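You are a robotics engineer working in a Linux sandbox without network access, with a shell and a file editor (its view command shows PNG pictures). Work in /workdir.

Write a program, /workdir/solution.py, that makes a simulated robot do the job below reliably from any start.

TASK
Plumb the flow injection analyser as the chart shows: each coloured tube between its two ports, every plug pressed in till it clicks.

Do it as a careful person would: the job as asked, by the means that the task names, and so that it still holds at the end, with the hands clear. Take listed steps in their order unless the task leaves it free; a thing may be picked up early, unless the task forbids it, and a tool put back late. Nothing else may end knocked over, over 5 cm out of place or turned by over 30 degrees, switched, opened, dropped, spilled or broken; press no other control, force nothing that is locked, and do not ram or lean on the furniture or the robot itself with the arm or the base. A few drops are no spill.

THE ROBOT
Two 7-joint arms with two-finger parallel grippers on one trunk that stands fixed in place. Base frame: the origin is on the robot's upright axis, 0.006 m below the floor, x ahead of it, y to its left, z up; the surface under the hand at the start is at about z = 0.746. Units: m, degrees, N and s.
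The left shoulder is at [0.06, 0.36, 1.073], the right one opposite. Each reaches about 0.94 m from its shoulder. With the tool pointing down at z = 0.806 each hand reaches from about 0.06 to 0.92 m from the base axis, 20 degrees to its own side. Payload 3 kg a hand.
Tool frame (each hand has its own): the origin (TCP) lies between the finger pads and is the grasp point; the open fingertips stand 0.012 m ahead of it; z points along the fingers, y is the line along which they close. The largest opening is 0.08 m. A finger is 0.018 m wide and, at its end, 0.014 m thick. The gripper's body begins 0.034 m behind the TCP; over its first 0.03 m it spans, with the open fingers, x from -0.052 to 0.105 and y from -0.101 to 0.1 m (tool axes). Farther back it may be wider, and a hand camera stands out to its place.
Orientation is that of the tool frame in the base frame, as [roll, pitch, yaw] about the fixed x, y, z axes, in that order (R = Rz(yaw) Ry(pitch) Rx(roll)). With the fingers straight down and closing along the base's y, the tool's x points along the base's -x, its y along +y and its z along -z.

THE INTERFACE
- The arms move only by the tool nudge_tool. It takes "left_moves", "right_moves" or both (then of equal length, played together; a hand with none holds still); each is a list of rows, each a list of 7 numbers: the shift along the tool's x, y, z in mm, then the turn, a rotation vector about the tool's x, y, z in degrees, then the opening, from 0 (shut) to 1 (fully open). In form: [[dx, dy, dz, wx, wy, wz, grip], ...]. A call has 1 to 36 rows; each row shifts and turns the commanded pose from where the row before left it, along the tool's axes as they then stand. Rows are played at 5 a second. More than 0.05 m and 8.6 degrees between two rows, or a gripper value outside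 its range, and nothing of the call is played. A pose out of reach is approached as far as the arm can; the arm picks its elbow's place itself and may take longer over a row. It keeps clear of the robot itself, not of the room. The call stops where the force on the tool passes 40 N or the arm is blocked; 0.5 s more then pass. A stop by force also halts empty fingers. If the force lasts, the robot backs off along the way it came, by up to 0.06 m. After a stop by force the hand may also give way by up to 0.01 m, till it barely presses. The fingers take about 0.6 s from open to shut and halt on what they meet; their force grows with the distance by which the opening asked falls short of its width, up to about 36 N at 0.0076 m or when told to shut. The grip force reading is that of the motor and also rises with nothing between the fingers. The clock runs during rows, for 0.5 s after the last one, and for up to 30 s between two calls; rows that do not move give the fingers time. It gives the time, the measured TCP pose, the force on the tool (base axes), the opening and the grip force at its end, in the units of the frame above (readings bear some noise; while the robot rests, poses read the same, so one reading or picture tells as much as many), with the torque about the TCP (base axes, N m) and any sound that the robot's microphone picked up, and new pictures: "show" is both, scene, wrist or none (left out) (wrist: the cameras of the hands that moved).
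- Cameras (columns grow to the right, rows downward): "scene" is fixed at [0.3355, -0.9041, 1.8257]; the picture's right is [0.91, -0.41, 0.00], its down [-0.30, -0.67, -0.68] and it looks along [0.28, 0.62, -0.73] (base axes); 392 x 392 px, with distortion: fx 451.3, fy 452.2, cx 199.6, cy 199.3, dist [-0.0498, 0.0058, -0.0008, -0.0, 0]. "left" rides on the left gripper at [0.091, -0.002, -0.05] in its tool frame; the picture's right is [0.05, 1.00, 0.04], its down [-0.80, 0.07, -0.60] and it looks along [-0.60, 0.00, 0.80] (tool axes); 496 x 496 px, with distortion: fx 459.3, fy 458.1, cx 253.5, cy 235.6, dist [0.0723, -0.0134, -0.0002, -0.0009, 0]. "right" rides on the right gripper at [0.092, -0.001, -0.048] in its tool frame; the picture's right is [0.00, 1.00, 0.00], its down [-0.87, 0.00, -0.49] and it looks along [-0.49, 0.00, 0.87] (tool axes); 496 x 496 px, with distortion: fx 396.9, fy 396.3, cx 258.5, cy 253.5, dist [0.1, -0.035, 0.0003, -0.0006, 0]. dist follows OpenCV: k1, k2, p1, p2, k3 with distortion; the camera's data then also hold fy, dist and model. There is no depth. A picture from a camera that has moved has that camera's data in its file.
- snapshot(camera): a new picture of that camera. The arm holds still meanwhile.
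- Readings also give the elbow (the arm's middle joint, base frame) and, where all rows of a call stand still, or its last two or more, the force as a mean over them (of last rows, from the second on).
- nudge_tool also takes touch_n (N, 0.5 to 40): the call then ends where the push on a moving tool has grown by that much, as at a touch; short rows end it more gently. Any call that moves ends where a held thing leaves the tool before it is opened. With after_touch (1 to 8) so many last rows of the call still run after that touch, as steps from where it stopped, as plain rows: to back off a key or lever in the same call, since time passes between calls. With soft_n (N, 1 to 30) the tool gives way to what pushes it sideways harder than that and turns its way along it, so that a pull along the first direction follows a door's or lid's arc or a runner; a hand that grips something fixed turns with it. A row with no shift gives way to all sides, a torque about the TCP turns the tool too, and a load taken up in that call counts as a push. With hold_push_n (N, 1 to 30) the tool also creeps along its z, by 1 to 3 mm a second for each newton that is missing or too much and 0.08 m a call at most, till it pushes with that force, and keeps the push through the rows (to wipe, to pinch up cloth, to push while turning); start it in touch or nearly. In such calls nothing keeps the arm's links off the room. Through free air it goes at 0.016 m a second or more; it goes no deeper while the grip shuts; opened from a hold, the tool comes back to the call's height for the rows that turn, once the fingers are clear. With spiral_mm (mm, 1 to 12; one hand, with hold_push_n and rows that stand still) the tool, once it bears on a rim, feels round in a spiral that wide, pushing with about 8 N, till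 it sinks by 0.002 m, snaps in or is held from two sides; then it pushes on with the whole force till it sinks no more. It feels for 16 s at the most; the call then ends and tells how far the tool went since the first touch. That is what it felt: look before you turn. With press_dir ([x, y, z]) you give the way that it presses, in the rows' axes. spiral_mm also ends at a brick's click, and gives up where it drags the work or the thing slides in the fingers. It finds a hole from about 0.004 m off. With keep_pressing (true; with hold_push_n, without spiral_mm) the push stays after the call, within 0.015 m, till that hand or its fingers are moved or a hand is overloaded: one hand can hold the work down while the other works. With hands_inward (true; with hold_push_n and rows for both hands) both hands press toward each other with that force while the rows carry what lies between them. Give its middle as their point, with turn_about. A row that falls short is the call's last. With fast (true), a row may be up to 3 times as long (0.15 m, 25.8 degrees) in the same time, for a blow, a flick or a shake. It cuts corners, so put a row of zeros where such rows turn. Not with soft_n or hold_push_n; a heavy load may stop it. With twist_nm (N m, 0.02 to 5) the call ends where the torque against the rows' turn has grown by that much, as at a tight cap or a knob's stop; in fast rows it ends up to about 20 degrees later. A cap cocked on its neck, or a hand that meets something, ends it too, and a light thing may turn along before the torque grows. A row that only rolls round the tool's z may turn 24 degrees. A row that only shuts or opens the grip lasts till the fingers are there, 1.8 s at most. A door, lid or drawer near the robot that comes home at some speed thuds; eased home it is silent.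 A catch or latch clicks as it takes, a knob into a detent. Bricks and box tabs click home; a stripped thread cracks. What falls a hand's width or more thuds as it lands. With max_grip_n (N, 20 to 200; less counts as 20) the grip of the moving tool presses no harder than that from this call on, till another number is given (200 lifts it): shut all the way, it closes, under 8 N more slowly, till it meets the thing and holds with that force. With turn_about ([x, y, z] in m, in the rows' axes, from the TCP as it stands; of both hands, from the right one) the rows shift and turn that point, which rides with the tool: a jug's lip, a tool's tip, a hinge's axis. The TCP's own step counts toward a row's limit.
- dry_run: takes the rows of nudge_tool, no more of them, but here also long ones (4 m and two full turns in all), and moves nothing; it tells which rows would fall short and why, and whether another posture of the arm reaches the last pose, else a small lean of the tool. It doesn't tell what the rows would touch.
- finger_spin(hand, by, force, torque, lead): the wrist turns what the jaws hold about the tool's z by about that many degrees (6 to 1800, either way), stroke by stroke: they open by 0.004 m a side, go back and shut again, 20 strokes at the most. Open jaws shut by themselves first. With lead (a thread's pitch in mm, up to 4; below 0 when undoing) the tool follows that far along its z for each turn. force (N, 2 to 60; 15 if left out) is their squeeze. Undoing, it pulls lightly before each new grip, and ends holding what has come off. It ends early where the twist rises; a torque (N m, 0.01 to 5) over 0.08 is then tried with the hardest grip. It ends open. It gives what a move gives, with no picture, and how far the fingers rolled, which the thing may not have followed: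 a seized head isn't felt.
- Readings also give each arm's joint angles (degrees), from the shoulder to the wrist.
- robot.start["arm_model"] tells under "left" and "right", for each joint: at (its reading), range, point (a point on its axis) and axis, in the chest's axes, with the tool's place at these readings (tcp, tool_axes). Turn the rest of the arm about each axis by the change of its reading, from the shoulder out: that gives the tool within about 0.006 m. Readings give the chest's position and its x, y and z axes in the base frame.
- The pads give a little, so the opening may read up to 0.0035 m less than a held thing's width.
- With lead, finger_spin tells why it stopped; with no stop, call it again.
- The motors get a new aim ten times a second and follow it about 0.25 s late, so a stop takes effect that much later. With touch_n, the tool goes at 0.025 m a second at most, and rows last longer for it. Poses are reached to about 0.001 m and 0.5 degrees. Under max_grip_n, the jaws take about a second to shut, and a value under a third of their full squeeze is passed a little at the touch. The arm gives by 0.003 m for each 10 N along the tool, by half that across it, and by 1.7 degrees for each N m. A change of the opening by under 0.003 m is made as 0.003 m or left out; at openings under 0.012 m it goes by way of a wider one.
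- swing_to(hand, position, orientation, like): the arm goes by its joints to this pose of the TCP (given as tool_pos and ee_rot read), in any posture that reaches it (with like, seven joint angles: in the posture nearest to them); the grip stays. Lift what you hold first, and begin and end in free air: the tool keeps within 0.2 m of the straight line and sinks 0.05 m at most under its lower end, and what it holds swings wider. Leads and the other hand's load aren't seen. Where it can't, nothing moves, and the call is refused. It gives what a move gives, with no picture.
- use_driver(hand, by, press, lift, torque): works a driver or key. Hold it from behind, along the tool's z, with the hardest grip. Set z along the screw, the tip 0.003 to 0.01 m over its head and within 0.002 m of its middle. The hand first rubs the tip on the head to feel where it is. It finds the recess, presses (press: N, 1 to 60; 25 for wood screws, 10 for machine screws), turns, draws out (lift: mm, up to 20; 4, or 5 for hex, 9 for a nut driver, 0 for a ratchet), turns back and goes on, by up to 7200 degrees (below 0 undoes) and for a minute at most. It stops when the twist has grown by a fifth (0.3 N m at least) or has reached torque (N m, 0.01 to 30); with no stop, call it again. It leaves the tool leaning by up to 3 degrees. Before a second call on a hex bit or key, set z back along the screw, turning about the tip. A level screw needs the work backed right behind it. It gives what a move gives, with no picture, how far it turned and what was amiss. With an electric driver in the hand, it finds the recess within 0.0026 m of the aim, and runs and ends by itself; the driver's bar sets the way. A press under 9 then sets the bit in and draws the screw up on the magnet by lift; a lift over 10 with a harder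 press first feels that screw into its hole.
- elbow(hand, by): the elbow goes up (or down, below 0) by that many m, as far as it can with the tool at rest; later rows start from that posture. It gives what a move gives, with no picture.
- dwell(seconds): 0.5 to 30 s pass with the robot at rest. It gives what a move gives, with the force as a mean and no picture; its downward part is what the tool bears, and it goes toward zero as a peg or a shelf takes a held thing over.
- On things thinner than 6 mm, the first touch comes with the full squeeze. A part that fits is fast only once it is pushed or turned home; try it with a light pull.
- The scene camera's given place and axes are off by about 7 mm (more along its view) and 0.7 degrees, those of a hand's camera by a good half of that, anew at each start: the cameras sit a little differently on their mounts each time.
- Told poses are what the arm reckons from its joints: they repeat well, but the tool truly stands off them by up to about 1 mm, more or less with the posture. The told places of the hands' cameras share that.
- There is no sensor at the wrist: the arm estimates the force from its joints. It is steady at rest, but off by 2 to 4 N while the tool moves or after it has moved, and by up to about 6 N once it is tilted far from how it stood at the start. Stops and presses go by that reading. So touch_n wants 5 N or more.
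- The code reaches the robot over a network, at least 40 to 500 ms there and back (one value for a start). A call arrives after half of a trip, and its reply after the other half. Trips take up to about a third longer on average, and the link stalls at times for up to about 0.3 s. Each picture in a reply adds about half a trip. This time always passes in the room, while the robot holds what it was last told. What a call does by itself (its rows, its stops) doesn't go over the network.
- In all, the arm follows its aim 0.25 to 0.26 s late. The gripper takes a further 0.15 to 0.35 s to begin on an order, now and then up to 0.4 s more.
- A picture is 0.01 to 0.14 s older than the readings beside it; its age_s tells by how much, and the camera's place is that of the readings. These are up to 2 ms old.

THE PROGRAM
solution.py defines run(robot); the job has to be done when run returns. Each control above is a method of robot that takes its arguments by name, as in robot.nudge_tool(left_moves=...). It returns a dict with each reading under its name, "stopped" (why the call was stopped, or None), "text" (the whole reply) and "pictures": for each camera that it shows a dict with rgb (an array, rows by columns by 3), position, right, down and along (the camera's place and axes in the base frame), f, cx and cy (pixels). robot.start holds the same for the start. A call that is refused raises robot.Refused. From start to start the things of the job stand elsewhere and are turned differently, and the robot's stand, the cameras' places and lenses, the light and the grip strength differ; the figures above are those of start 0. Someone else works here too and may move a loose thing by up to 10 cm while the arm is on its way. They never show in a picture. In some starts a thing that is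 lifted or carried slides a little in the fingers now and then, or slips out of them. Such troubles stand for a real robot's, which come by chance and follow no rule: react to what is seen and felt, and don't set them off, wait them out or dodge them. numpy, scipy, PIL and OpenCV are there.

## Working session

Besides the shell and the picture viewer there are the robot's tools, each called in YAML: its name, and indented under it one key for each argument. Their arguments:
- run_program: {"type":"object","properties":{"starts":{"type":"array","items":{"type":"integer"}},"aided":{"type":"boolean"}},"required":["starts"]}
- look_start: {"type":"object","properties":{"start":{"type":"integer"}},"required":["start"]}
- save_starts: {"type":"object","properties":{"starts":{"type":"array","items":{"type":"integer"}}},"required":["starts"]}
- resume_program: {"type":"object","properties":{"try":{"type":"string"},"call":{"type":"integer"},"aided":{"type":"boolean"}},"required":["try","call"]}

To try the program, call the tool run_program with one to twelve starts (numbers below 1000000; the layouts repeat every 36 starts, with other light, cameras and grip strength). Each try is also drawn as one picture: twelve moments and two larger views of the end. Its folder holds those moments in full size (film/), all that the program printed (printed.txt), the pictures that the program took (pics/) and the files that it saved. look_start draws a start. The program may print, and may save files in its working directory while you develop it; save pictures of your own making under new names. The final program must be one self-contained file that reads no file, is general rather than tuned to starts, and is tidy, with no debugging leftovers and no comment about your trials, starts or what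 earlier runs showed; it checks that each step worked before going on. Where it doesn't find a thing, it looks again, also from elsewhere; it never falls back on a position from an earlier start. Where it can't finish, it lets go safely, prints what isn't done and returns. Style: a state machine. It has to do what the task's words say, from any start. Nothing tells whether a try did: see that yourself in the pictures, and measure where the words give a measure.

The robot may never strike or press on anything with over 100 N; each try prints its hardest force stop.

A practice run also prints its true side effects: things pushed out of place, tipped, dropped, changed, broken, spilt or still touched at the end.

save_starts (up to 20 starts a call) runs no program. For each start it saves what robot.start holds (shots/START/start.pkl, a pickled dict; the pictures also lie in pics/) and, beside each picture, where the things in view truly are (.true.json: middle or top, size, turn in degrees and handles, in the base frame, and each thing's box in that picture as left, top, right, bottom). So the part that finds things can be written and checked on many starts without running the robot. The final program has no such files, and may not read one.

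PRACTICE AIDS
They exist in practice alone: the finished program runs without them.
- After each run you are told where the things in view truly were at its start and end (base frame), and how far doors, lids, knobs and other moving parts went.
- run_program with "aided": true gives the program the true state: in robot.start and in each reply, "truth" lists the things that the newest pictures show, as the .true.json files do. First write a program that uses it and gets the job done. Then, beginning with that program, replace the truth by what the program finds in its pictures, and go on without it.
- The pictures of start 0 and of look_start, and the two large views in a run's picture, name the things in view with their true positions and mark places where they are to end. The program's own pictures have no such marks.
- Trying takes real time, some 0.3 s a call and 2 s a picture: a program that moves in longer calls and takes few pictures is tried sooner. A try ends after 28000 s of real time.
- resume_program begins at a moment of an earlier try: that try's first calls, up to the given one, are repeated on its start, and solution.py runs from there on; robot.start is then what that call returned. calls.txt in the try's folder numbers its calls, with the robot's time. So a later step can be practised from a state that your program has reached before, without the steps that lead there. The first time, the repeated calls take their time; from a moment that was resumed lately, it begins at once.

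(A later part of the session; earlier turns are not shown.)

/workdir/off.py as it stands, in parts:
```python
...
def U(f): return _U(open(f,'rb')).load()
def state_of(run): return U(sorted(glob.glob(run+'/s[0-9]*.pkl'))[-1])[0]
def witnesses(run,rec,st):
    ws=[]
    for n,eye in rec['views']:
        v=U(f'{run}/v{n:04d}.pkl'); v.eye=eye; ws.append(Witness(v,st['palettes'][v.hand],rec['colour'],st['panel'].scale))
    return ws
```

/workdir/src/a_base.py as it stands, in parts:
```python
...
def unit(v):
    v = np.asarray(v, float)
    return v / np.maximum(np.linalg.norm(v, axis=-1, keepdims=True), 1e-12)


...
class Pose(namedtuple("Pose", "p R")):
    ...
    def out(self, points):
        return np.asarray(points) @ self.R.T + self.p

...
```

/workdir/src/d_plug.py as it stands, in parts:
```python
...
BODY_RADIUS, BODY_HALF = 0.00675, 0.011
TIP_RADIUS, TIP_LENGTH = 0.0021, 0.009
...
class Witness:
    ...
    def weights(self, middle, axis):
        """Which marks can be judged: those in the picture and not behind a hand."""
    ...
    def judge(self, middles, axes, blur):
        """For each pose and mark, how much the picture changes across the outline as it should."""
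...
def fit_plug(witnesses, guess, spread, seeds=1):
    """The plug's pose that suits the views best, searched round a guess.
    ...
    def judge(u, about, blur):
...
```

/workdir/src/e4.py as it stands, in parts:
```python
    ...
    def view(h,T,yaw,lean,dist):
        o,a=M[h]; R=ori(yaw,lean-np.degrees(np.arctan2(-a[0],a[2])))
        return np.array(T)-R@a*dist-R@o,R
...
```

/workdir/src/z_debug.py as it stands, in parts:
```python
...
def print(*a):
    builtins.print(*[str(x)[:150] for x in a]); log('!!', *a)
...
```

```bash
cd /workdir && cut -c1-260 runs/010_start15/log.txt
```

```text
== None survey after call 0 t=0.0 holds {} plan None
#1 t=2.8 [2s] nudge_tool 10  
     l [0.5349 0.3002 1.2386] yaw 0 tilt 12.0 F[-1.0, 1.1, 1.7] w 0.08 g 0.1 q[4, -6, 2, 99, 2, 99, 6] dq 2
     r [ 0.535  -0.2594  1.2419] yaw 0 tilt 9.2 F[0.1, -0.1, 0.6] w 0.08 g 0.1 q[7, -7, 4, 100, 2, 96, 11] dq 3
#2 look left
#3 look right
#4 t=7.8 [7s] nudge_tool 12  
     l [ 0.5963 -0.0077  1.0626] yaw -0 tilt 16.7 F[-1.0, -1.0, 1.3] w 0.08 g 0.0 q[21, 29, 14, 78, 2, 88, 34] dq 1
     r [ 0.4996 -0.3603  1.1103] yaw 40 tilt 0.1 F[-0.1, 1.0, -0.1] w 0.08 g 0.1 q[7, -20, -6, 134, -2, 66, -38] dq 6
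#5 look left
#6 t=12.3 [10s] nudge_tool 14  
     l [0.6228 0.0726 0.9815] yaw -85 tilt 8.3 F[0.3, 1.9, 0.5] w 0.08 g 0.1 q[4, 19, 24, 110, 0, 49, -59] dq 5
     r [ 0.4998 -0.3602  1.1105] yaw 40 tilt 0.2 F[-0.3, 0.2, 0.0] w 0.08 g 0.1 q[7, -20, -6, 134, -2, 66, -38] dq 6
#7 look left
#8 t=16.9 [14s] nudge_tool 14  
     l [ 0.6235 -0.0375  1.0042] yaw -165 tilt 17.1 F[-1.4, 1.9, -1.6] w 0.08 g 0.0 q[13, 26, 28, 99, -33, 52, -108] dq 6
     r [ 0.4998 -0.3604  1.1105] yaw 40 tilt 0.3 F[0.5, -0.7, 0.5] w 0.08 g 0.0 q[7, -21, -6, 134, -2, 66, -38] dq 6
#9 look left
#10 t=22.6 [19s] nudge_tool 19  
     l [0.4994 0.3598 1.1105] yaw -40 tilt 0.2 F[-2.7, 1.1, 0.8] w 0.08 g 0.0 q[-12, -21, 11, 134, 4, 66, -43] dq 10
     r [ 0.5981 -0.02    1.0653] yaw -0 tilt 14.2 F[0.4, -0.7, 0.1] w 0.08 g 0.0 q[22, 24, 10, 84, 3, 84, 31] dq 2
#11 look right
#12 t=27.1 [22s] nudge_tool 14  
     l [0.4994 0.3597 1.1106] yaw -40 tilt 0.3 F[-0.9, 0.6, -1.3] w 0.08 g 0.0 q[-12, -21, 11, 134, 4, 66, -44] dq 10
     r [ 0.6038 -0.12    0.9849] yaw 85 tilt 10.8 F[0.2, 0.0, -0.9] w 0.08 g 0.0 q[4, 12, 18, 119, 9, 46, -69] dq 5
#13 look right
#14 t=31.6 [26s] nudge_tool 14  
     l [0.4997 0.3604 1.1096] yaw -40 tilt 0.2 F[0.1, 2.3, 1.6] w 0.08 g 0.1 q[-12, -21, 11, 134, 4, 66, -43] dq 10
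     r [ 0.6189 -0.0288  1.0075] yaw 165 tilt 14.4 F[-0.5, -0.6, 1.2] w 0.08 g 0.0 q[11, 18, 23, 109, -24, 48, -117] dq 7
#15 look right
== None study_chart after call 15 t=31.6 holds {} plan None
#16 t=39.1 [33s] nudge_tool 22  
     l [0.4998 0.3602 1.1038] yaw -40 tilt 0.5 F[0.1, 0.5, 1.0] w 0.08 g 0.1 q[-12, -21, 11, 135, 5, 65, -44] dq 10
     r [ 0.6343 -0.0786  1.2797] yaw 12 tilt 15.9 F[0.1, 0.1, 0.7] w 0.08 g 0.1 q[15, 6, 14, 85, -6, 74, 17] dq 1
#17 look right
== None next_tube after call 17 t=39.1 holds {} plan None
== blue pick after call 17 t=39.1 holds {} plan None
#18 t=48.8 [44s] nudge_tool 19  
     l [0.4999 0.3603 1.1038] yaw -40 tilt 0.1 F[1.0, 2.8, 0.5] w 0.08 g 0.0 q[-12, -20, 11, 135, 4, 65, -43] dq 10
     r [ 0.8512 -0.1896  0.9766] yaw 135 tilt 26.1 F[-1.1, -0.1, -0.7] w 0.08 g 0.1 q[8, 50, 13, 62, -38, 61, -102] dq 2
#19 look right
#20 t=54.1 [49s] nudge_tool 13  
     r [ 0.8234 -0.2502  0.7906] yaw 180 tilt 0.3 F[-0.7, 0.8, 0.7] w 0.0256 g 0.0 q[-7, 66, 26, 60, -28, 59, -161] dq 7
#21 look right
#22 t=57.0 [52s] nudge_tool 6  
     r [ 0.8231 -0.2517  0.7501] yaw 180 tilt 0.3 F[0.0, -2.0, 1.1] w 0.0256 g 0.0 q[-6, 71, 25, 58, -28, 56, -161] dq 7
#23 t=59.6 [53s] nudge_tool 8 {'touch_n': 6} 
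     r [ 0.8225 -0.2512  0.7442] yaw 180 tilt 0.4 F[1.7, -1.0, 2.3] w 0.0258 g 0.3 q[-6, 71, 25, 58, -28, 56, -161] dq 7
#24 t=61.1 [56s] nudge_tool 1  
     r [ 0.8225 -0.2523  0.7441] yaw 180 tilt 0.1 F[-1.0, -2.5, 3.4] w 0.0018 g 29.2 q[-6, 72, 25, 57, -28, 56, -161] dq 7
#25 t=62.7 [60s] nudge_tool 3  
     r [ 0.822  -0.25    0.7642] yaw 180 tilt 0.3 F[0.5, -0.5, 1.5] w 0.0016 g 29.2 q[-7, 69, 25, 59, -28, 57, -161] dq 7
#26 t=66.0 [67s] nudge_tool 11  
     r [ 0.8252 -0.2254  0.9842] yaw 180 tilt 0.0 F[-0.4, -0.2, -0.4] w 0.0016 g 29.1 q[-5, 54, 29, 53, -24, 77, -162] dq 11
== blue catch after call 26 t=66.0 holds {'right': ('tube', [10.0, 0.0, -0.0], 0)} plan (3.0, 'right', [((0, 0), 90, 0), ((1, 0), 93, 0)])
#27 t=71.3 [77s] nudge_tool 21  
     l [0.4019 0.132  1.024 ] yaw -65 tilt 101.7 F[-0.2, 1.1, -0.5] w 0.04 g 0.1 q[30, -11, -22, 170, 125, 87, -166] dq 21
     r [0.4491 0.0003 1.203 ] yaw 90 tilt 5.0 F[0.2, -0.6, 0.6] w 0.0016 g 29.6 q[5, -5, 38, 103, -1, 84, -48] dq 21
#28 t=73.3 [81s] dwell 0 {'seconds': 1.0} 
#29 look left
#30 look right
     fit0 v[29, 30] 0.70 [0.85 0.57] d=[  0.  -21.2   1.2] lean=[  2.1 -10.7] at [0.45   0.0087 1.0599] tilt 11.0 TRUE err [-0.1  0.4  0.4] tilt 10
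#31 t=78.4 [92s] nudge_tool 8  
     l [0.4317 0.0444 1.0314] yaw -61 tilt 110.9 F[1.8, 0.4, 0.7] w 0.04 g 0.1 q[39, 3, -14, 161, 144, 98, -166] dq 24
#32 look left
#33 look right
     fit1 v[32, 33] 0.74 [0.94 0.54] d=[0.1 0.  0.6] lean=[0.7 1.6] at [0.4498 0.0086 1.0593] tilt 9.6 TRUE err [-0.3  0.4 -0.1] tilt 10
#34 t=82.1 [100s] nudge_tool 5  
     l [0.4473 0.0113 1.0446] yaw -60 tilt 109.3 F[0.0, 2.4, 1.7] w 0.04 g 0.0 q[41, 3, -11, 156, 148, 92, -164] dq 24
#35 t=83.8 [103s] nudge_tool 1  
     l [0.4478 0.0113 1.0447] yaw -60 tilt 109.3 F[0.1, 1.4, 1.0] w 0.0117 g 29.0 q[41, 3, -11, 156, 148, 92, -164] dq 24
== blue change_hands after call 35 t=83.8 holds {'right': ('tube', [10.0, 0.0, -0.0], 0), 'left': ('front', [4.9, 0.0, 13.8], 12)} plan (3.0, 'right', [((0, 0), 90, 0), ((1, 0), 93, 0)])
#36 t=86.9 [110s] nudge_tool 10  
     l [0.4499 0.0695 1.0641] yaw -75 tilt 59.8 F[0.8, -0.9, -0.8] w 0.0117 g 28.6 q[38, -19, -7, 150, 92, 35, -120] dq 18
     r [ 0.4492 -0.0509  1.0044] yaw 90 tilt 5.0 F[1.0, 1.8, 1.1] w 0.0016 g 28.7 q[4, -3, 35, 131, -3, 54, -49] dq 19
#37 t=88.6 [114s] nudge_tool 1  
     r [ 0.449  -0.051   1.0043] yaw 90 tilt 5.0 F[1.0, 0.6, -0.4] w 0.0397 g 0.0 q[4, -3, 35, 131, -3, 54, -49] dq 19
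#38 t=91.5 [120s] nudge_tool 9  
     l [0.4501 0.0703 1.1029] yaw -75 tilt 59.9 F[1.2, 1.9, 0.0] w 0.0117 g 28.5 q[37, -23, -6, 150, 85, 35, -112] dq 15
     r [ 0.4491 -0.141   1.0738] yaw 90 tilt 5.0 F[0.6, 0.8, 0.1] w 0.0397 g 0.1 q[0, -18, 29, 135, 5, 63, -65] dq 20
== blue hand_over after call 38 t=91.5 holds {'left': ('front', [4.9, 0.0, 13.8], 12)} plan (3.0, 'right', [((0, 0), 90, 0), ((1, 0), 93, 0)])
#39 t=98.2 [134s] nudge_tool 28  
     l [0.4512 0.0139 1.1099] yaw -94 tilt 48.1 F[-1.3, 1.8, -0.5] w 0.0117 g 28.8 q[35, -6, -8, 126, 52, 70, -90] dq 23
     r [ 0.4503 -0.0588  1.1508] yaw -90 tilt 58.0 F[-0.6, -0.2, 1.0] w 0.0296 g 0.0 q[-7, -25, 27, 140, 77, 66, 72] dq 20
#40 look right
#41 look left
     fit2 v[40, 41] 0.75 [0.78 0.  ] d=[ 1.5  0.8 -3.8] lean=[-3.4 -0.6] at [ 0.4507 -0.0028  1.1163] tilt 54.9 TRUE err [ 0.6 -2.6  4.5] tilt 59
#42 t=102.3 [140s] nudge_tool 8  
     r [ 0.4508 -0.0118  1.1224] yaw -89 tilt 55.0 F[-0.8, 0.9, 1.4] w 0.0296 g 0.0 q[-5, -18, 33, 137, 77, 59, 72] dq 22
#43 t=103.9 [142s] nudge_tool 1  
     r [ 0.4507 -0.0116  1.1221] yaw -89 tilt 55.0 F[-1.0, 0.4, 1.3] w 0.0118 g 29.6 q[-5, -18, 33, 137, 77, 59, 72] dq 22
#44 t=105.5 [144s] nudge_tool 1  
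     l [0.4514 0.0142 1.1103] yaw -94 tilt 48.1 F[0.9, 1.2, -0.2] w 0.0298 g 0.1 q[35, -6, -8, 126, 52, 70, -90] dq 23
#45 t=107.9 [147s] nudge_tool 7  
     l [0.4607 0.0587 1.1133] yaw -94 tilt 48.1 F[-0.2, -1.0, 0.6] w 0.0298 g 0.1 q[32, -7, -11, 127, 49, 74, -92] dq 24
== blue catch after call 45 t=107.9 holds {'right': ('rear', [-0.0, -0.0, -10.0], -90)} plan (3.0, 'right', [((0, 0), 90, 0), ((1, 0), 93, 0)])
#46 t=114.7 [161s] nudge_tool 28  
     l [0.4016 0.1315 0.9839] yaw -65 tilt 101.9 F[1.1, 0.6, -0.4] w 0.0397 g 0.1 q[32, 1, -24, 169, 125, 96, -171] dq 25
     r [0.4501 0.0002 1.2036] yaw 90 tilt 5.1 F[-1.5, 0.1, 0.5] w 0.0118 g 28.4 q[3, -5, 40, 102, -1, 84, -48] dq 24
#47 t=116.7 [164s] dwell 0 {'seconds': 1.0} 
#48 look left
#49 look right
     fit3 v[48, 49] 0.80 [0.9  0.71] d=[-27.    1.8   2.5] lean=[ 1.9 -4.8] at [0.477  0.0317 1.0186] tilt 5.2 TRUE err [-0.   0.6  1.1] tilt 7
#50 t=121.8 [173s] nudge_tool 8  
     l [0.4589 0.0702 0.9948] yaw -63 tilt 105.5 F[-0.5, 1.4, -0.2] w 0.0397 g 0.1 q[36, 9, -18, 157, 137, 97, -166] dq 29
#51 look left
#52 look right
     fit4 v[51, 52] 0.81 [0.91 0.71] d=[ 0.1 -0.4  0.5] lean=[-0.6 -1.2] at [0.4769 0.0313 1.0181] tilt 6.2 TRUE err [-0.2  0.1  0.7] tilt 7
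#53 t=125.7 [179s] nudge_tool 6  
     l [0.4743 0.0343 1.0028] yaw -62 tilt 107.0 F[-0.5, 0.0, -1.6] w 0.0397 g 0.1 q[38, 11, -14, 153, 143, 96, -165] dq 29
#54 t=127.2 [181s] nudge_tool 1  
     l [0.4744 0.0343 1.0035] yaw -62 tilt 107.0 F[1.2, 0.3, -1.7] w 0.0118 g 28.4 q[38, 11, -14, 153, 143, 95, -165] dq 29
== blue insert after call 54 t=127.2 holds {'right': ('rear', [-0.0, -0.0, -10.0], -90), 'left': ('front', [4.9, 0.0, 13.8], 12)} plan (3.0, 'right', [((0, 0), 90, 0), ((1, 0), 93, 0)])
#55 t=132.3 [193s] nudge_tool 20  
     l [0.6581 0.2259 1.017 ] yaw -94 tilt 48.3 F[0.4, 0.1, 2.1] w 0.0118 g 29.2 q[19, 29, -23, 92, 50, 93, -111] dq 40
     r [0.6562 0.1118 0.9357] yaw 90 tilt 0.1 F[-1.2, 0.1, 0.7] w 0.0118 g 28.9 q[20, 51, 30, 66, -25, 69, -41] dq 12
#56 t=135.6 [202s] nudge_tool 11  
     l [0.6579 0.2267 0.8975] yaw -94 tilt 47.8 F[-0.2, 0.0, 0.2] w 0.0118 g 29.3 q[18, 38, -22, 95, 54, 85, -119] dq 41
     r [0.6564 0.111  0.817 ] yaw 90 tilt 0.1 F[-1.2, -0.7, 0.6] w 0.0118 g 29.3 q[22, 61, 26, 67, -27, 58, -40] dq 10
#57 look right
#58 look left
     anchor [-0.69 -0.81  0.  ]
     anchor [-1.06 -1.05  0.  ]
     fit5 v[57, 58] 0.76 [0.7  0.83] d=[-1.3  0.6  3. ] lean=[ 3.8 -0.6] at [0.6558 0.1123 0.804 ] tilt 3.9 TRUE err [-0.2 -0.8  1.5] tilt 4
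#59 t=138.5 [211s] nudge_tool 2  
     r [0.6574 0.1098 0.811 ] yaw 90 tilt 3.9 F[0.3, -0.6, 0.0] w 0.0118 g 29.2 q[19, 60, 28, 70, -26, 54, -41] dq 12
#60 t=139.7 [214s] nudge_tool 1  
     r [0.6573 0.1094 0.8084] yaw 90 tilt 3.8 F[0.6, 1.1, 0.8] w 0.0118 g 28.8 q[19, 61, 28, 70, -26, 54, -41] dq 12
#61 t=142.1 [221s] nudge_tool 6 {'touch_n': 6} ["stopped in row 6 (right hand): the force on the tool changed by as much as was asked; the commanded pose now lies on the row's line, as far along as the tool got"]
     r [0.6574 0.1104 0.8056] yaw 90 tilt 3.8 F[-0.9, 0.5, 0.2] w 0.0118 g 29.2 q[19, 61, 28, 70, -26, 54, -41] dq 12
#62 t=143.5 [225s] nudge_tool 2  
     r [0.6572 0.1102 0.8056] yaw 90 tilt 4.0 F[-0.6, 1.1, 4.4] w 0.0118 g 29.3 q[19, 61, 28, 70, -26, 53, -41] dq 12
#63 t=144.8 [228s] nudge_tool 2  
     r [0.6574 0.1099 0.8051] yaw 90 tilt 4.0 F[-1.4, 0.0, 8.8] w 0.0118 g 28.6 q[19, 61, 28, 70, -26, 53, -41] dq 12
#64 t=146.2 [232s] nudge_tool 2  
     r [0.6575 0.1098 0.8044] yaw 90 tilt 4.1 F[-0.8, 0.6, 11.4] w 0.0118 g 29.6 q[19, 61, 28, 70, -26, 53, -41] dq 12
#65 t=147.5 [235s] nudge_tool 2  
     r [0.6574 0.1097 0.8039] yaw 90 tilt 4.2 F[-2.6, -0.5, 15.5] w 0.0118 g 28.8 q[19, 61, 28, 70, -26, 53, -41] dq 12
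#66 t=148.9 [239s] nudge_tool 2  
     r [0.6572 0.11   0.8015] yaw 90 tilt 4.1 F[-1.7, -2.0, 17.7] w 0.0118 g 29.0 q[19, 61, 28, 70, -26, 52, -41] dq 12
#67 t=150.2 [242s] nudge_tool 2  ['heard: snap']
     r [0.6573 0.1097 0.7988] yaw 90 tilt 4.2 F[-4.5, -1.7, 18.7] w 0.0118 g 28.8 q[19, 62, 27, 70, -26, 52, -41] dq 12
#68 t=151.8 [246s] nudge_tool 3  
     r [0.657  0.1096 0.7988] yaw 90 tilt 4.0 F[3.6, 4.6, -1.2] w 0.0118 g 29.1 q[19, 61, 27, 70, -26, 52, -41] dq 12
#69 t=154.1 [252s] nudge_tool 1  
     r [0.657  0.1096 0.7988] yaw 90 tilt 4.0 F[-0.9, -0.4, 0.0] w 0.0208 g 0.1 q[19, 61, 27, 70, -26, 52, -41] dq 12
#70 t=157.1 [257s] nudge_tool 10  
     r [0.6577 0.1095 0.9287] yaw 90 tilt 3.6 F[-0.7, -0.7, -0.4] w 0.0208 g 0.0 q[18, 50, 30, 70, -22, 64, -42] dq 13
== blue hand_over after call 70 t=157.1 holds {'left': ('front', [4.9, 0.0, 13.8], 12)} plan (3.0, 'right', [((0, 0), 90, 0), ((1, 0), 93, 0)])
#71 t=163.6 [265s] nudge_tool 27  
     r [0.6569 0.0931 0.9752] yaw -90 tilt 58.1 F[-1.0, 1.8, 1.0] w 0.0298 g 0.1 q[-1, 40, 39, 96, 54, 34, 73] dq 22
#72 t=166.1 [268s] nudge_tool 7  
     l [0.6586 0.2262 0.8979] yaw -94 tilt 47.8 F[0.5, 1.4, 1.4] w 0.0118 g 29.2 q[18, 38, -22, 94, 54, 85, -119] dq 41
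     r [0.6562 0.152  0.938 ] yaw -90 tilt 57.8 F[0.1, 0.4, 0.9] w 0.0298 g 0.0 q[8, 48, 37, 88, 52, 29, 74] dq 18
#73 look right
#74 look left
     fit6 v[73, 74] 0.75 [0.76 0.  ] d=[ 2.1  0.  -2.8] lean=[-2.2 -0.8] at [0.6577 0.2107 0.9044] tilt 56.5 TRUE err [ 0.6 -2.1  3.6] tilt 58
#75 t=170.3 [274s] nudge_tool 8  
     r [0.6584 0.202  0.9102] yaw -89 tilt 56.5 F[-0.5, 1.1, 1.2] w 0.0298 g 0.0 q[16, 56, 33, 77, 47, 30, 81] dq 14
#76 t=171.8 [275s] nudge_tool 1  
     r [0.6582 0.202  0.9105] yaw -89 tilt 56.5 F[0.7, 0.6, 0.6] w 0.0118 g 29.0 q[16, 56, 33, 77, 47, 30, 81] dq 14
#77 t=173.4 [277s] nudge_tool 1  
     l [0.6587 0.2261 0.898 ] yaw -94 tilt 47.8 F[0.3, 1.8, 0.8] w 0.0298 g 0.0 q[18, 38, -22, 94, 54, 85, -119] dq 41
#78 t=175.8 [280s] nudge_tool 7  
     l [0.667  0.2714 0.9012] yaw -94 tilt 47.8 F[0.4, -0.7, -1.3] w 0.0298 g 0.2 q[14, 40, -22, 91, 52, 88, -120] dq 40
== blue insert after call 78 t=175.8 holds {'right': ('rear', [-0.0, -0.0, -10.0], -90)} plan (3.0, 'right', [((0, 0), 90, 0), ((1, 0), 93, 0)])
#79 t=182.3 [294s] nudge_tool 27  
     l [0.6309 0.242  0.9461] yaw -70 tilt 34.0 F[-0.1, 1.7, 0.6] w 0.0298 g 0.0 q[31, 13, -24, 126, 60, 42, -109] dq 42
     r [0.6586 0.0476 0.9104] yaw 93 tilt 0.1 F[0.7, 0.3, 0.0] w 0.0118 g 29.1 q[13, 45, 28, 81, -23, 60, -46] dq 12
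#80 t=185.4 [300s] nudge_tool 10  
     l [0.6299 0.161  0.9164] yaw -70 tilt 34.0 F[0.5, 2.7, 1.9] w 0.0298 g 0.1 q[36, 19, -21, 123, 67, 36, -108] dq 47
     r [0.6593 0.0479 0.8164] yaw 93 tilt 0.1 F[-0.2, -0.2, 0.6] w 0.0118 g 29.4 q[15, 53, 25, 81, -26, 52, -45] dq 10
#81 look right
#82 look left
     anchor [-0.59 -0.07  0.  ]
     anchor [ 0.06 -0.7   0.  ]
     fit7 v[81, 82] 0.68 [0.76 0.64] d=[-1.1  0.8  2.2] lean=[3.1 0.6] at [0.6585 0.049  0.8042] tilt 3.0 TRUE err [-0.6 -0.1  1.7] tilt 2
#83 t=188.2 [306s] nudge_tool 2  
     r [0.6602 0.0464 0.8102] yaw 92 tilt 3.3 F[-1.1, 1.4, 0.1] w 0.0118 g 29.0 q[13, 53, 26, 83, -25, 47, -46] dq 11
#84 t=189.4 [308s] nudge_tool 1  
     r [0.66   0.0453 0.8079] yaw 93 tilt 3.3 F[0.0, -0.5, 0.9] w 0.0118 g 29.1 q[13, 53, 26, 83, -25, 47, -46] dq 11
#85 t=191.7 [312s] nudge_tool 7 {'touch_n': 6} ["stopped in row 7 (right hand): the force on the tool changed by as much as was asked; the commanded pose now lies on the row's line, as far along as the tool got"]
     r [0.6605 0.0452 0.8056] yaw 93 tilt 3.3 F[-0.9, 0.4, 0.7] w 0.0118 g 28.7 q[13, 54, 26, 83, -25, 47, -47] dq 11
#86 t=193.1 [314s] nudge_tool 2  
     r [0.6604 0.0453 0.8055] yaw 93 tilt 3.2 F[-1.7, -1.8, 5.9] w 0.0118 g 28.8 q[13, 54, 26, 83, -25, 47, -46] dq 11
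#87 t=194.4 [316s] nudge_tool 2  
     r [0.6602 0.0456 0.8052] yaw 93 tilt 3.2 F[-3.8, -3.1, 11.5] w 0.0118 g 29.0 q[13, 54, 26, 83, -25, 47, -46] dq 11
#88 t=195.8 [318s] nudge_tool 2  
     r [0.6605 0.0464 0.805 ] yaw 93 tilt 3.4 F[-5.2, -2.3, 16.7] w 0.0118 g 29.1 q[13, 54, 26, 83, -25, 47, -46] dq 11
#89 t=197.2 [321s] nudge_tool 2  
     r [0.6606 0.0468 0.8025] yaw 93 tilt 3.5 F[-2.4, -0.3, 15.0] w 0.0118 g 28.4 q[13, 54, 26, 83, -25, 46, -46] dq 11
#90 t=198.5 [323s] nudge_tool 2  
     r [0.6605 0.0468 0.8023] yaw 93 tilt 3.5 F[-2.3, -0.2, 19.9] w 0.0118 g 28.9 q[13, 54, 26, 83, -25, 46, -46] dq 11
#91 t=199.9 [326s] nudge_tool 2  ['heard: snap']
     r [0.6605 0.0464 0.7987] yaw 93 tilt 3.6 F[-1.7, 2.9, 16.7] w 0.0118 g 29.2 q[13, 54, 26, 83, -26, 46, -46] dq 11
#92 t=201.4 [329s] nudge_tool 3  
     r [0.6601 0.045  0.7987] yaw 93 tilt 3.4 F[3.5, 5.3, 1.2] w 0.0118 g 28.9 q[13, 54, 26, 83, -25, 46, -46] dq 11
#93 t=203.8 [331s] nudge_tool 1  
     r [0.6601 0.045  0.7987] yaw 93 tilt 3.4 F[0.5, 0.2, 0.8] w 0.0208 g 0.1 q[13, 54, 26, 83, -25, 46, -46] dq 11
#94 t=206.8 [334s] nudge_tool 10  
     r [0.6598 0.0448 0.9286] yaw 93 tilt 3.0 F[0.2, -0.7, -0.3] w 0.0208 g 0.0 q[11, 42, 30, 84, -21, 58, -49] dq 13
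== blue next_tube after call 94 t=206.8 holds {} plan (3.0, 'right', [((0, 0), 90, 0), ((1, 0), 93, 0)])
END 333.72588777542114
```

```bash
cd /workdir && ls runs/010_start15 | head -80 | tr '\n' ' '; head -12 runs/010_start15/calls.txt | cut -c1-150; cat see.py; ls runs
```

```text
calls.txt film film.png fits.pkl log.txt pics printed.txt s0000.pkl s0015.pkl s0017.pkl s0026.pkl s0035.pkl s0038.pkl s0045.pkl s0054.pkl s0070.pkl s0078.pkl s0094.pkl solution.py v0002.pkl v0003.pkl v0005.pkl v0007.pkl v0009.pkl v0011.pkl v0013.pkl v0015.pkl v0017.pkl v0019.pkl v0021.pkl v0029.pkl v0030.pkl v0032.pkl v0033.pkl v0040.pkl v0041.pkl v0048.pkl v0049.pkl v0051.pkl v0052.pkl v0057.pkl v0058.pkl v0073.pkl v0074.pkl v0081.pkl v0082.pkl 1 2.8 s nudge_tool
2 3.3 s snapshot
3 4.0 s snapshot
4 7.8 s nudge_tool
5 8.3 s snapshot
6 12.3 s nudge_tool
7 12.8 s snapshot
8 16.9 s nudge_tool
9 17.3 s snapshot
10 22.6 s nudge_tool
11 23.0 s snapshot
12 27.1 s nudge_tool
# see.py fits RUN [from to] | see.py views RUN n n n
from off import *
run=glob.glob('runs/'+sys.argv[2])[0]
if sys.argv[1]=='fits':
    F=U(run+'/fits.pkl');st=state_of(run);ims=[]
    sel=sys.argv[3:]
    for i,r in enumerate(F):
        if sel and not(str(i) in sel or r['colour'] in sel or r['state'] in sel or f"{r['colour']}:{r['state']}" in sel): continue
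        for w,sc in zip(witnesses(run,r,st),r['fit'].scores):
            ims.append(label(draw(w,r['fit'].plug,240),f"{i} {r['state']} v{w.view.n}{w.view.hand[0]} {sc:.2f}"))
    save(tile(ims,min(len(ims),8 if len(ims)>18 else 6)))
else:
    ns=sys.argv[3:]; fs=[f'{run}/v{int(n):04d}.pkl' for n in ns] or sorted(glob.glob(run+'/v*.pkl'))
    sz=496 if len(fs)<=3 else 400 if len(fs)<=8 else 300
    save(tile([label(cv2.resize(U(f).rgb,(sz,sz),interpolation=cv2.INTER_AREA),f[-8:-4]+U(f).hand[0]) for f in fs],min(len(fs),4 if len(fs)<=8 else 6)))
002_start1
004_start0
005_start0
006_start0
007_start0
007_start1
007_start15
007_start16
007_start2
007_start20
007_start22
007_start3
007_start5
007_start6
007_start7
007_start9
008_start0
009_start0
010_start15
```

```bash
cd /workdir && python see.py fits '010*'
```

```text
(no output)
```

View /workdir/v/a.png

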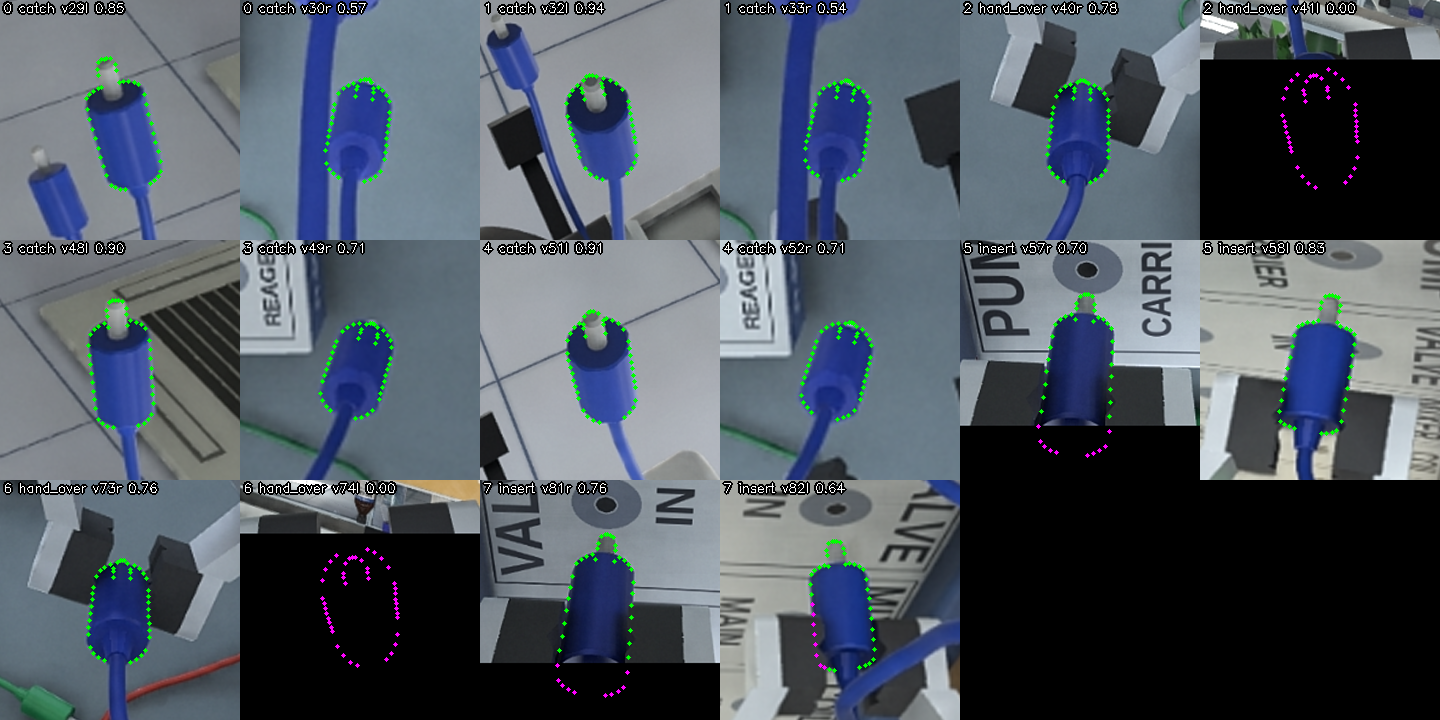

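View /workdir/runs/010_start15/film.png

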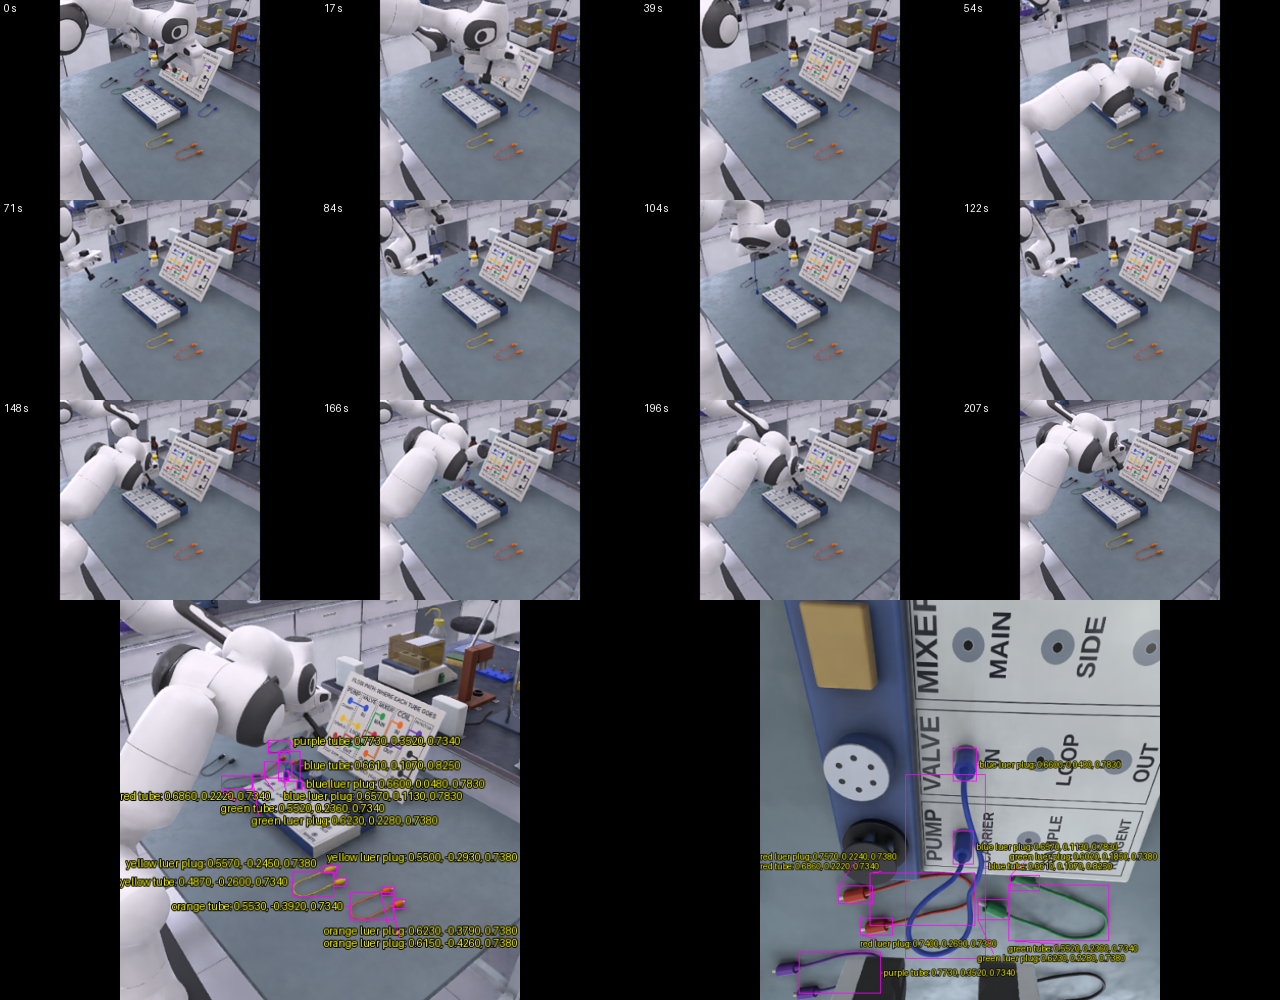

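```bash
cd /workdir && cat off.py && cat > t_dims.py <<'E'
from off import *
import off
from scipy.optimize import minimize
G=fit_plug.__globals__
def setdims(r,h,t,tr):
    G.update(BODY_RADIUS=r,BODY_HALF=h,TIP_LENGTH=t,TIP_RADIUS=tr); G['MARKS']=G['outline_marks']()
for run in sorted(glob.glob('runs/'+sys.argv[1])):
    F=U(run+'/fits.pkl');st=state_of(run);out=[]
    for i,r in enumerate(F):
        if min(r['fit'].scores)<.5 or r['state'] not in sys.argv[2:]: continue
        ws=witnesses(run,r,st);g=r['fit'].plug
        setdims(.00675,.011,.009,.0021)
        W=[w.weights(g.p,g.R[:,2]) for w in ws]
        sights=[g.p-w.view.eye.p for w in ws];sl=unit(np.cross(sights[0],sights))
        def f(x):
            setdims(.00675+x[6]*.0005,.011+x[7]*.001,.009+x[8]*.001,.0021+x[9]*.0005)
            p=g.out(x[:3]*.001);a=g.R@unit([x[3]*.05,x[4]*.05,1])
            return -sum(w.judge((p+s*x[5]*.001)[None],a[None],.0001)[0]@k for w,k,s in zip(ws,W,sl))/sum(map(sum,W))
        rng=np.random.default_rng(0);m=np.zeros(10);C=np.eye(10)*.2
        for it in range(14):
            u=rng.multivariate_normal(m,C,120);b=u[np.argsort([f(x) for x in u])[:20]];C=.4*C+.7*(b-m).T@(b-m)/20;m=b.mean(0)
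        d=[6.75+m[6]*.5,11+m[7],9+m[8],2.1+m[9]*.5];out.append(d)
        print(i,r['colour'],r['state'],round(-f(np.zeros(10)),2),round(-f(m),2),np.round(d,2),m[:3].round(1))
    print(run,ws[0].scale,np.median(out,0).round(2))
E
python t_dims.py '010*' catch insert
```

```text
import glob,pickle,time,re,os,sys
MODS=sorted(f for f in glob.glob('/workdir/src/[a-y]_*.py'))
for _f in MODS: exec(compile(open(_f).read(),_f,'exec'))
from PIL import Image
np.set_printoptions(precision=4,suppress=True,linewidth=200)
S7=[0,1,2,3,5,6,7,9,15,16,20,22]
def L(f): return pickle.load(open(f,'rb'))
def load7(s):
    pv,fx,tz=L(f'v/cal{s}.pkl')
    fs=sorted(glob.glob(f'runs/007_start{s}/*.pkl'))
    V=[View(L(f),h,fx[h]) for f in fs for h in [f.split('_')[-1][:-4]] if h in fx]
    return V,Panel(pv),tz
def save(im,f='v/a.png'): Image.fromarray(np.clip(im,0,255).astype(np.uint8)).save(f)
def rect(v,pose,xr,yr,res,grid=0.02):
    g=pose.out(level_grid(xr,yr,0,res)); im=np.ascontiguousarray(v.sample(g)*v.shows(g)[...,None]).astype(np.uint8)
    if grid:
        ov=im.copy()
        for t in np.arange(np.ceil(yr[0]/grid)*grid,yr[1],grid):
            u=int(round((t-yr[0])/res)); cv2.line(ov,(u,0),(u,9999),(0,255,255),1); cv2.putText(im,f'{t*1000:.0f}',(u,10),0,0.35,(255,0,0))
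        for t in np.arange(np.ceil(xr[0]/grid)*grid,xr[1],grid):
            u=int(round((t-xr[0])/res)); cv2.line(ov,(0,u),(9999,u),(0,255,255),1); cv2.putText(im,f'{t*1000:.0f}',(0,u),0,0.35,(255,0,0))
        im=cv2.addWeighted(im,.8,ov,.2,0)
    return im
def tile(ims,cols):
    ims=[np.dstack([i]*3) if i.ndim==2 else i for i in ims]
    ims=ims+[ims[0]*0]*(-len(ims)%cols)
    return np.vstack([np.hstack(ims[i:i+cols]) for i in range(0,len(ims),cols)])
def tool_of(st,h): return Pose(np.array(st[h+'_tool_pos']),Rotation.from_euler('xyz',st[h+'_ee_rot'],degrees=True).as_matrix())
def hands_of(st): return [Body(tool_of(st,h),hand_shape(round(st[h+'_width']*1000))[0]) for h in HANDS]
def draw(w,plug,size=360,half=None,others=()):
    v=w.view; c=v.project(plug.p+plug.R[:,2]*.004); half=half or max(12,0.026*v.focal[0]/norm(plug.p-v.eye.p))
    k=size/2/half; M=np.array([[k,0,size/2-k*c[0]],[0,k,size/2-k*c[1]]])
    im=cv2.warpAffine(v.rgb,M,(size,size),flags=cv2.INTER_CUBIC)
    for q,col in [(o,(255,255,0)) for o in others]+[(plug,None)]:
        P=w.outline(q.p[None],q.R[None,:,2])[0][0]; wt=w.weights(q.p,q.R[:,2])
        for u,x in zip(v.project(P)*k+M[:,2],wt): cv2.circle(im,tuple(np.clip(u,-999,999).round().astype(int).tolist()),1 if col else 2,col or ((0,255,0) if x else (255,0,255)),-1)
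    return im
def label(im,t):
    for i,l in enumerate(t.split('\n')):
        cv2.putText(im,l,(3,12+13*i),0,0.42,(0,0,0),3);cv2.putText(im,l,(3,12+13*i),0,0.42,(255,255,255),1)
    return im
class _U(pickle.Unpickler):
    def persistent_load(self,n): return None if n=='_robot' else globals()[n]
def U(f): return _U(open(f,'rb')).load()
def state_of(run): return U(sorted(glob.glob(run+'/s[0-9]*.pkl'))[-1])[0]
def witnesses(run,rec,st):
    ws=[]
    for n,eye in rec['views']:
        v=U(f'{run}/v{n:04d}.pkl'); v.eye=eye; ws.append(Witness(v,st['palettes'][v.hand],rec['colour'],st['panel'].scale))
    return ws
0 blue catch 0.65 0.69 [ 6.72 10.76  9.43  2.11] [-0.  -0.1 -0.1]
1 blue catch 0.7 0.72 [ 6.64 11.58 10.13  2.01] [0.1 0.3 0.3]
3 blue catch 0.75 0.78 [ 6.67 10.9   8.    2.3 ] [0.1 0.1 0.3]
4 blue catch 0.76 0.78 [ 6.66 11.57  9.28  2.23] [ 0.   0.1 -0. ]
5 blue insert 0.71 0.74 [ 6.65 10.66  9.2   2.07] [0.3 0.  0.2]
7 blue insert 0.57 0.64 [ 6.4  11.14  9.08  2.04] [ 0.2 -0.2  0.2]
runs/010_start15 0.9220994923943572 [ 6.65 11.02  9.24  2.09]
```

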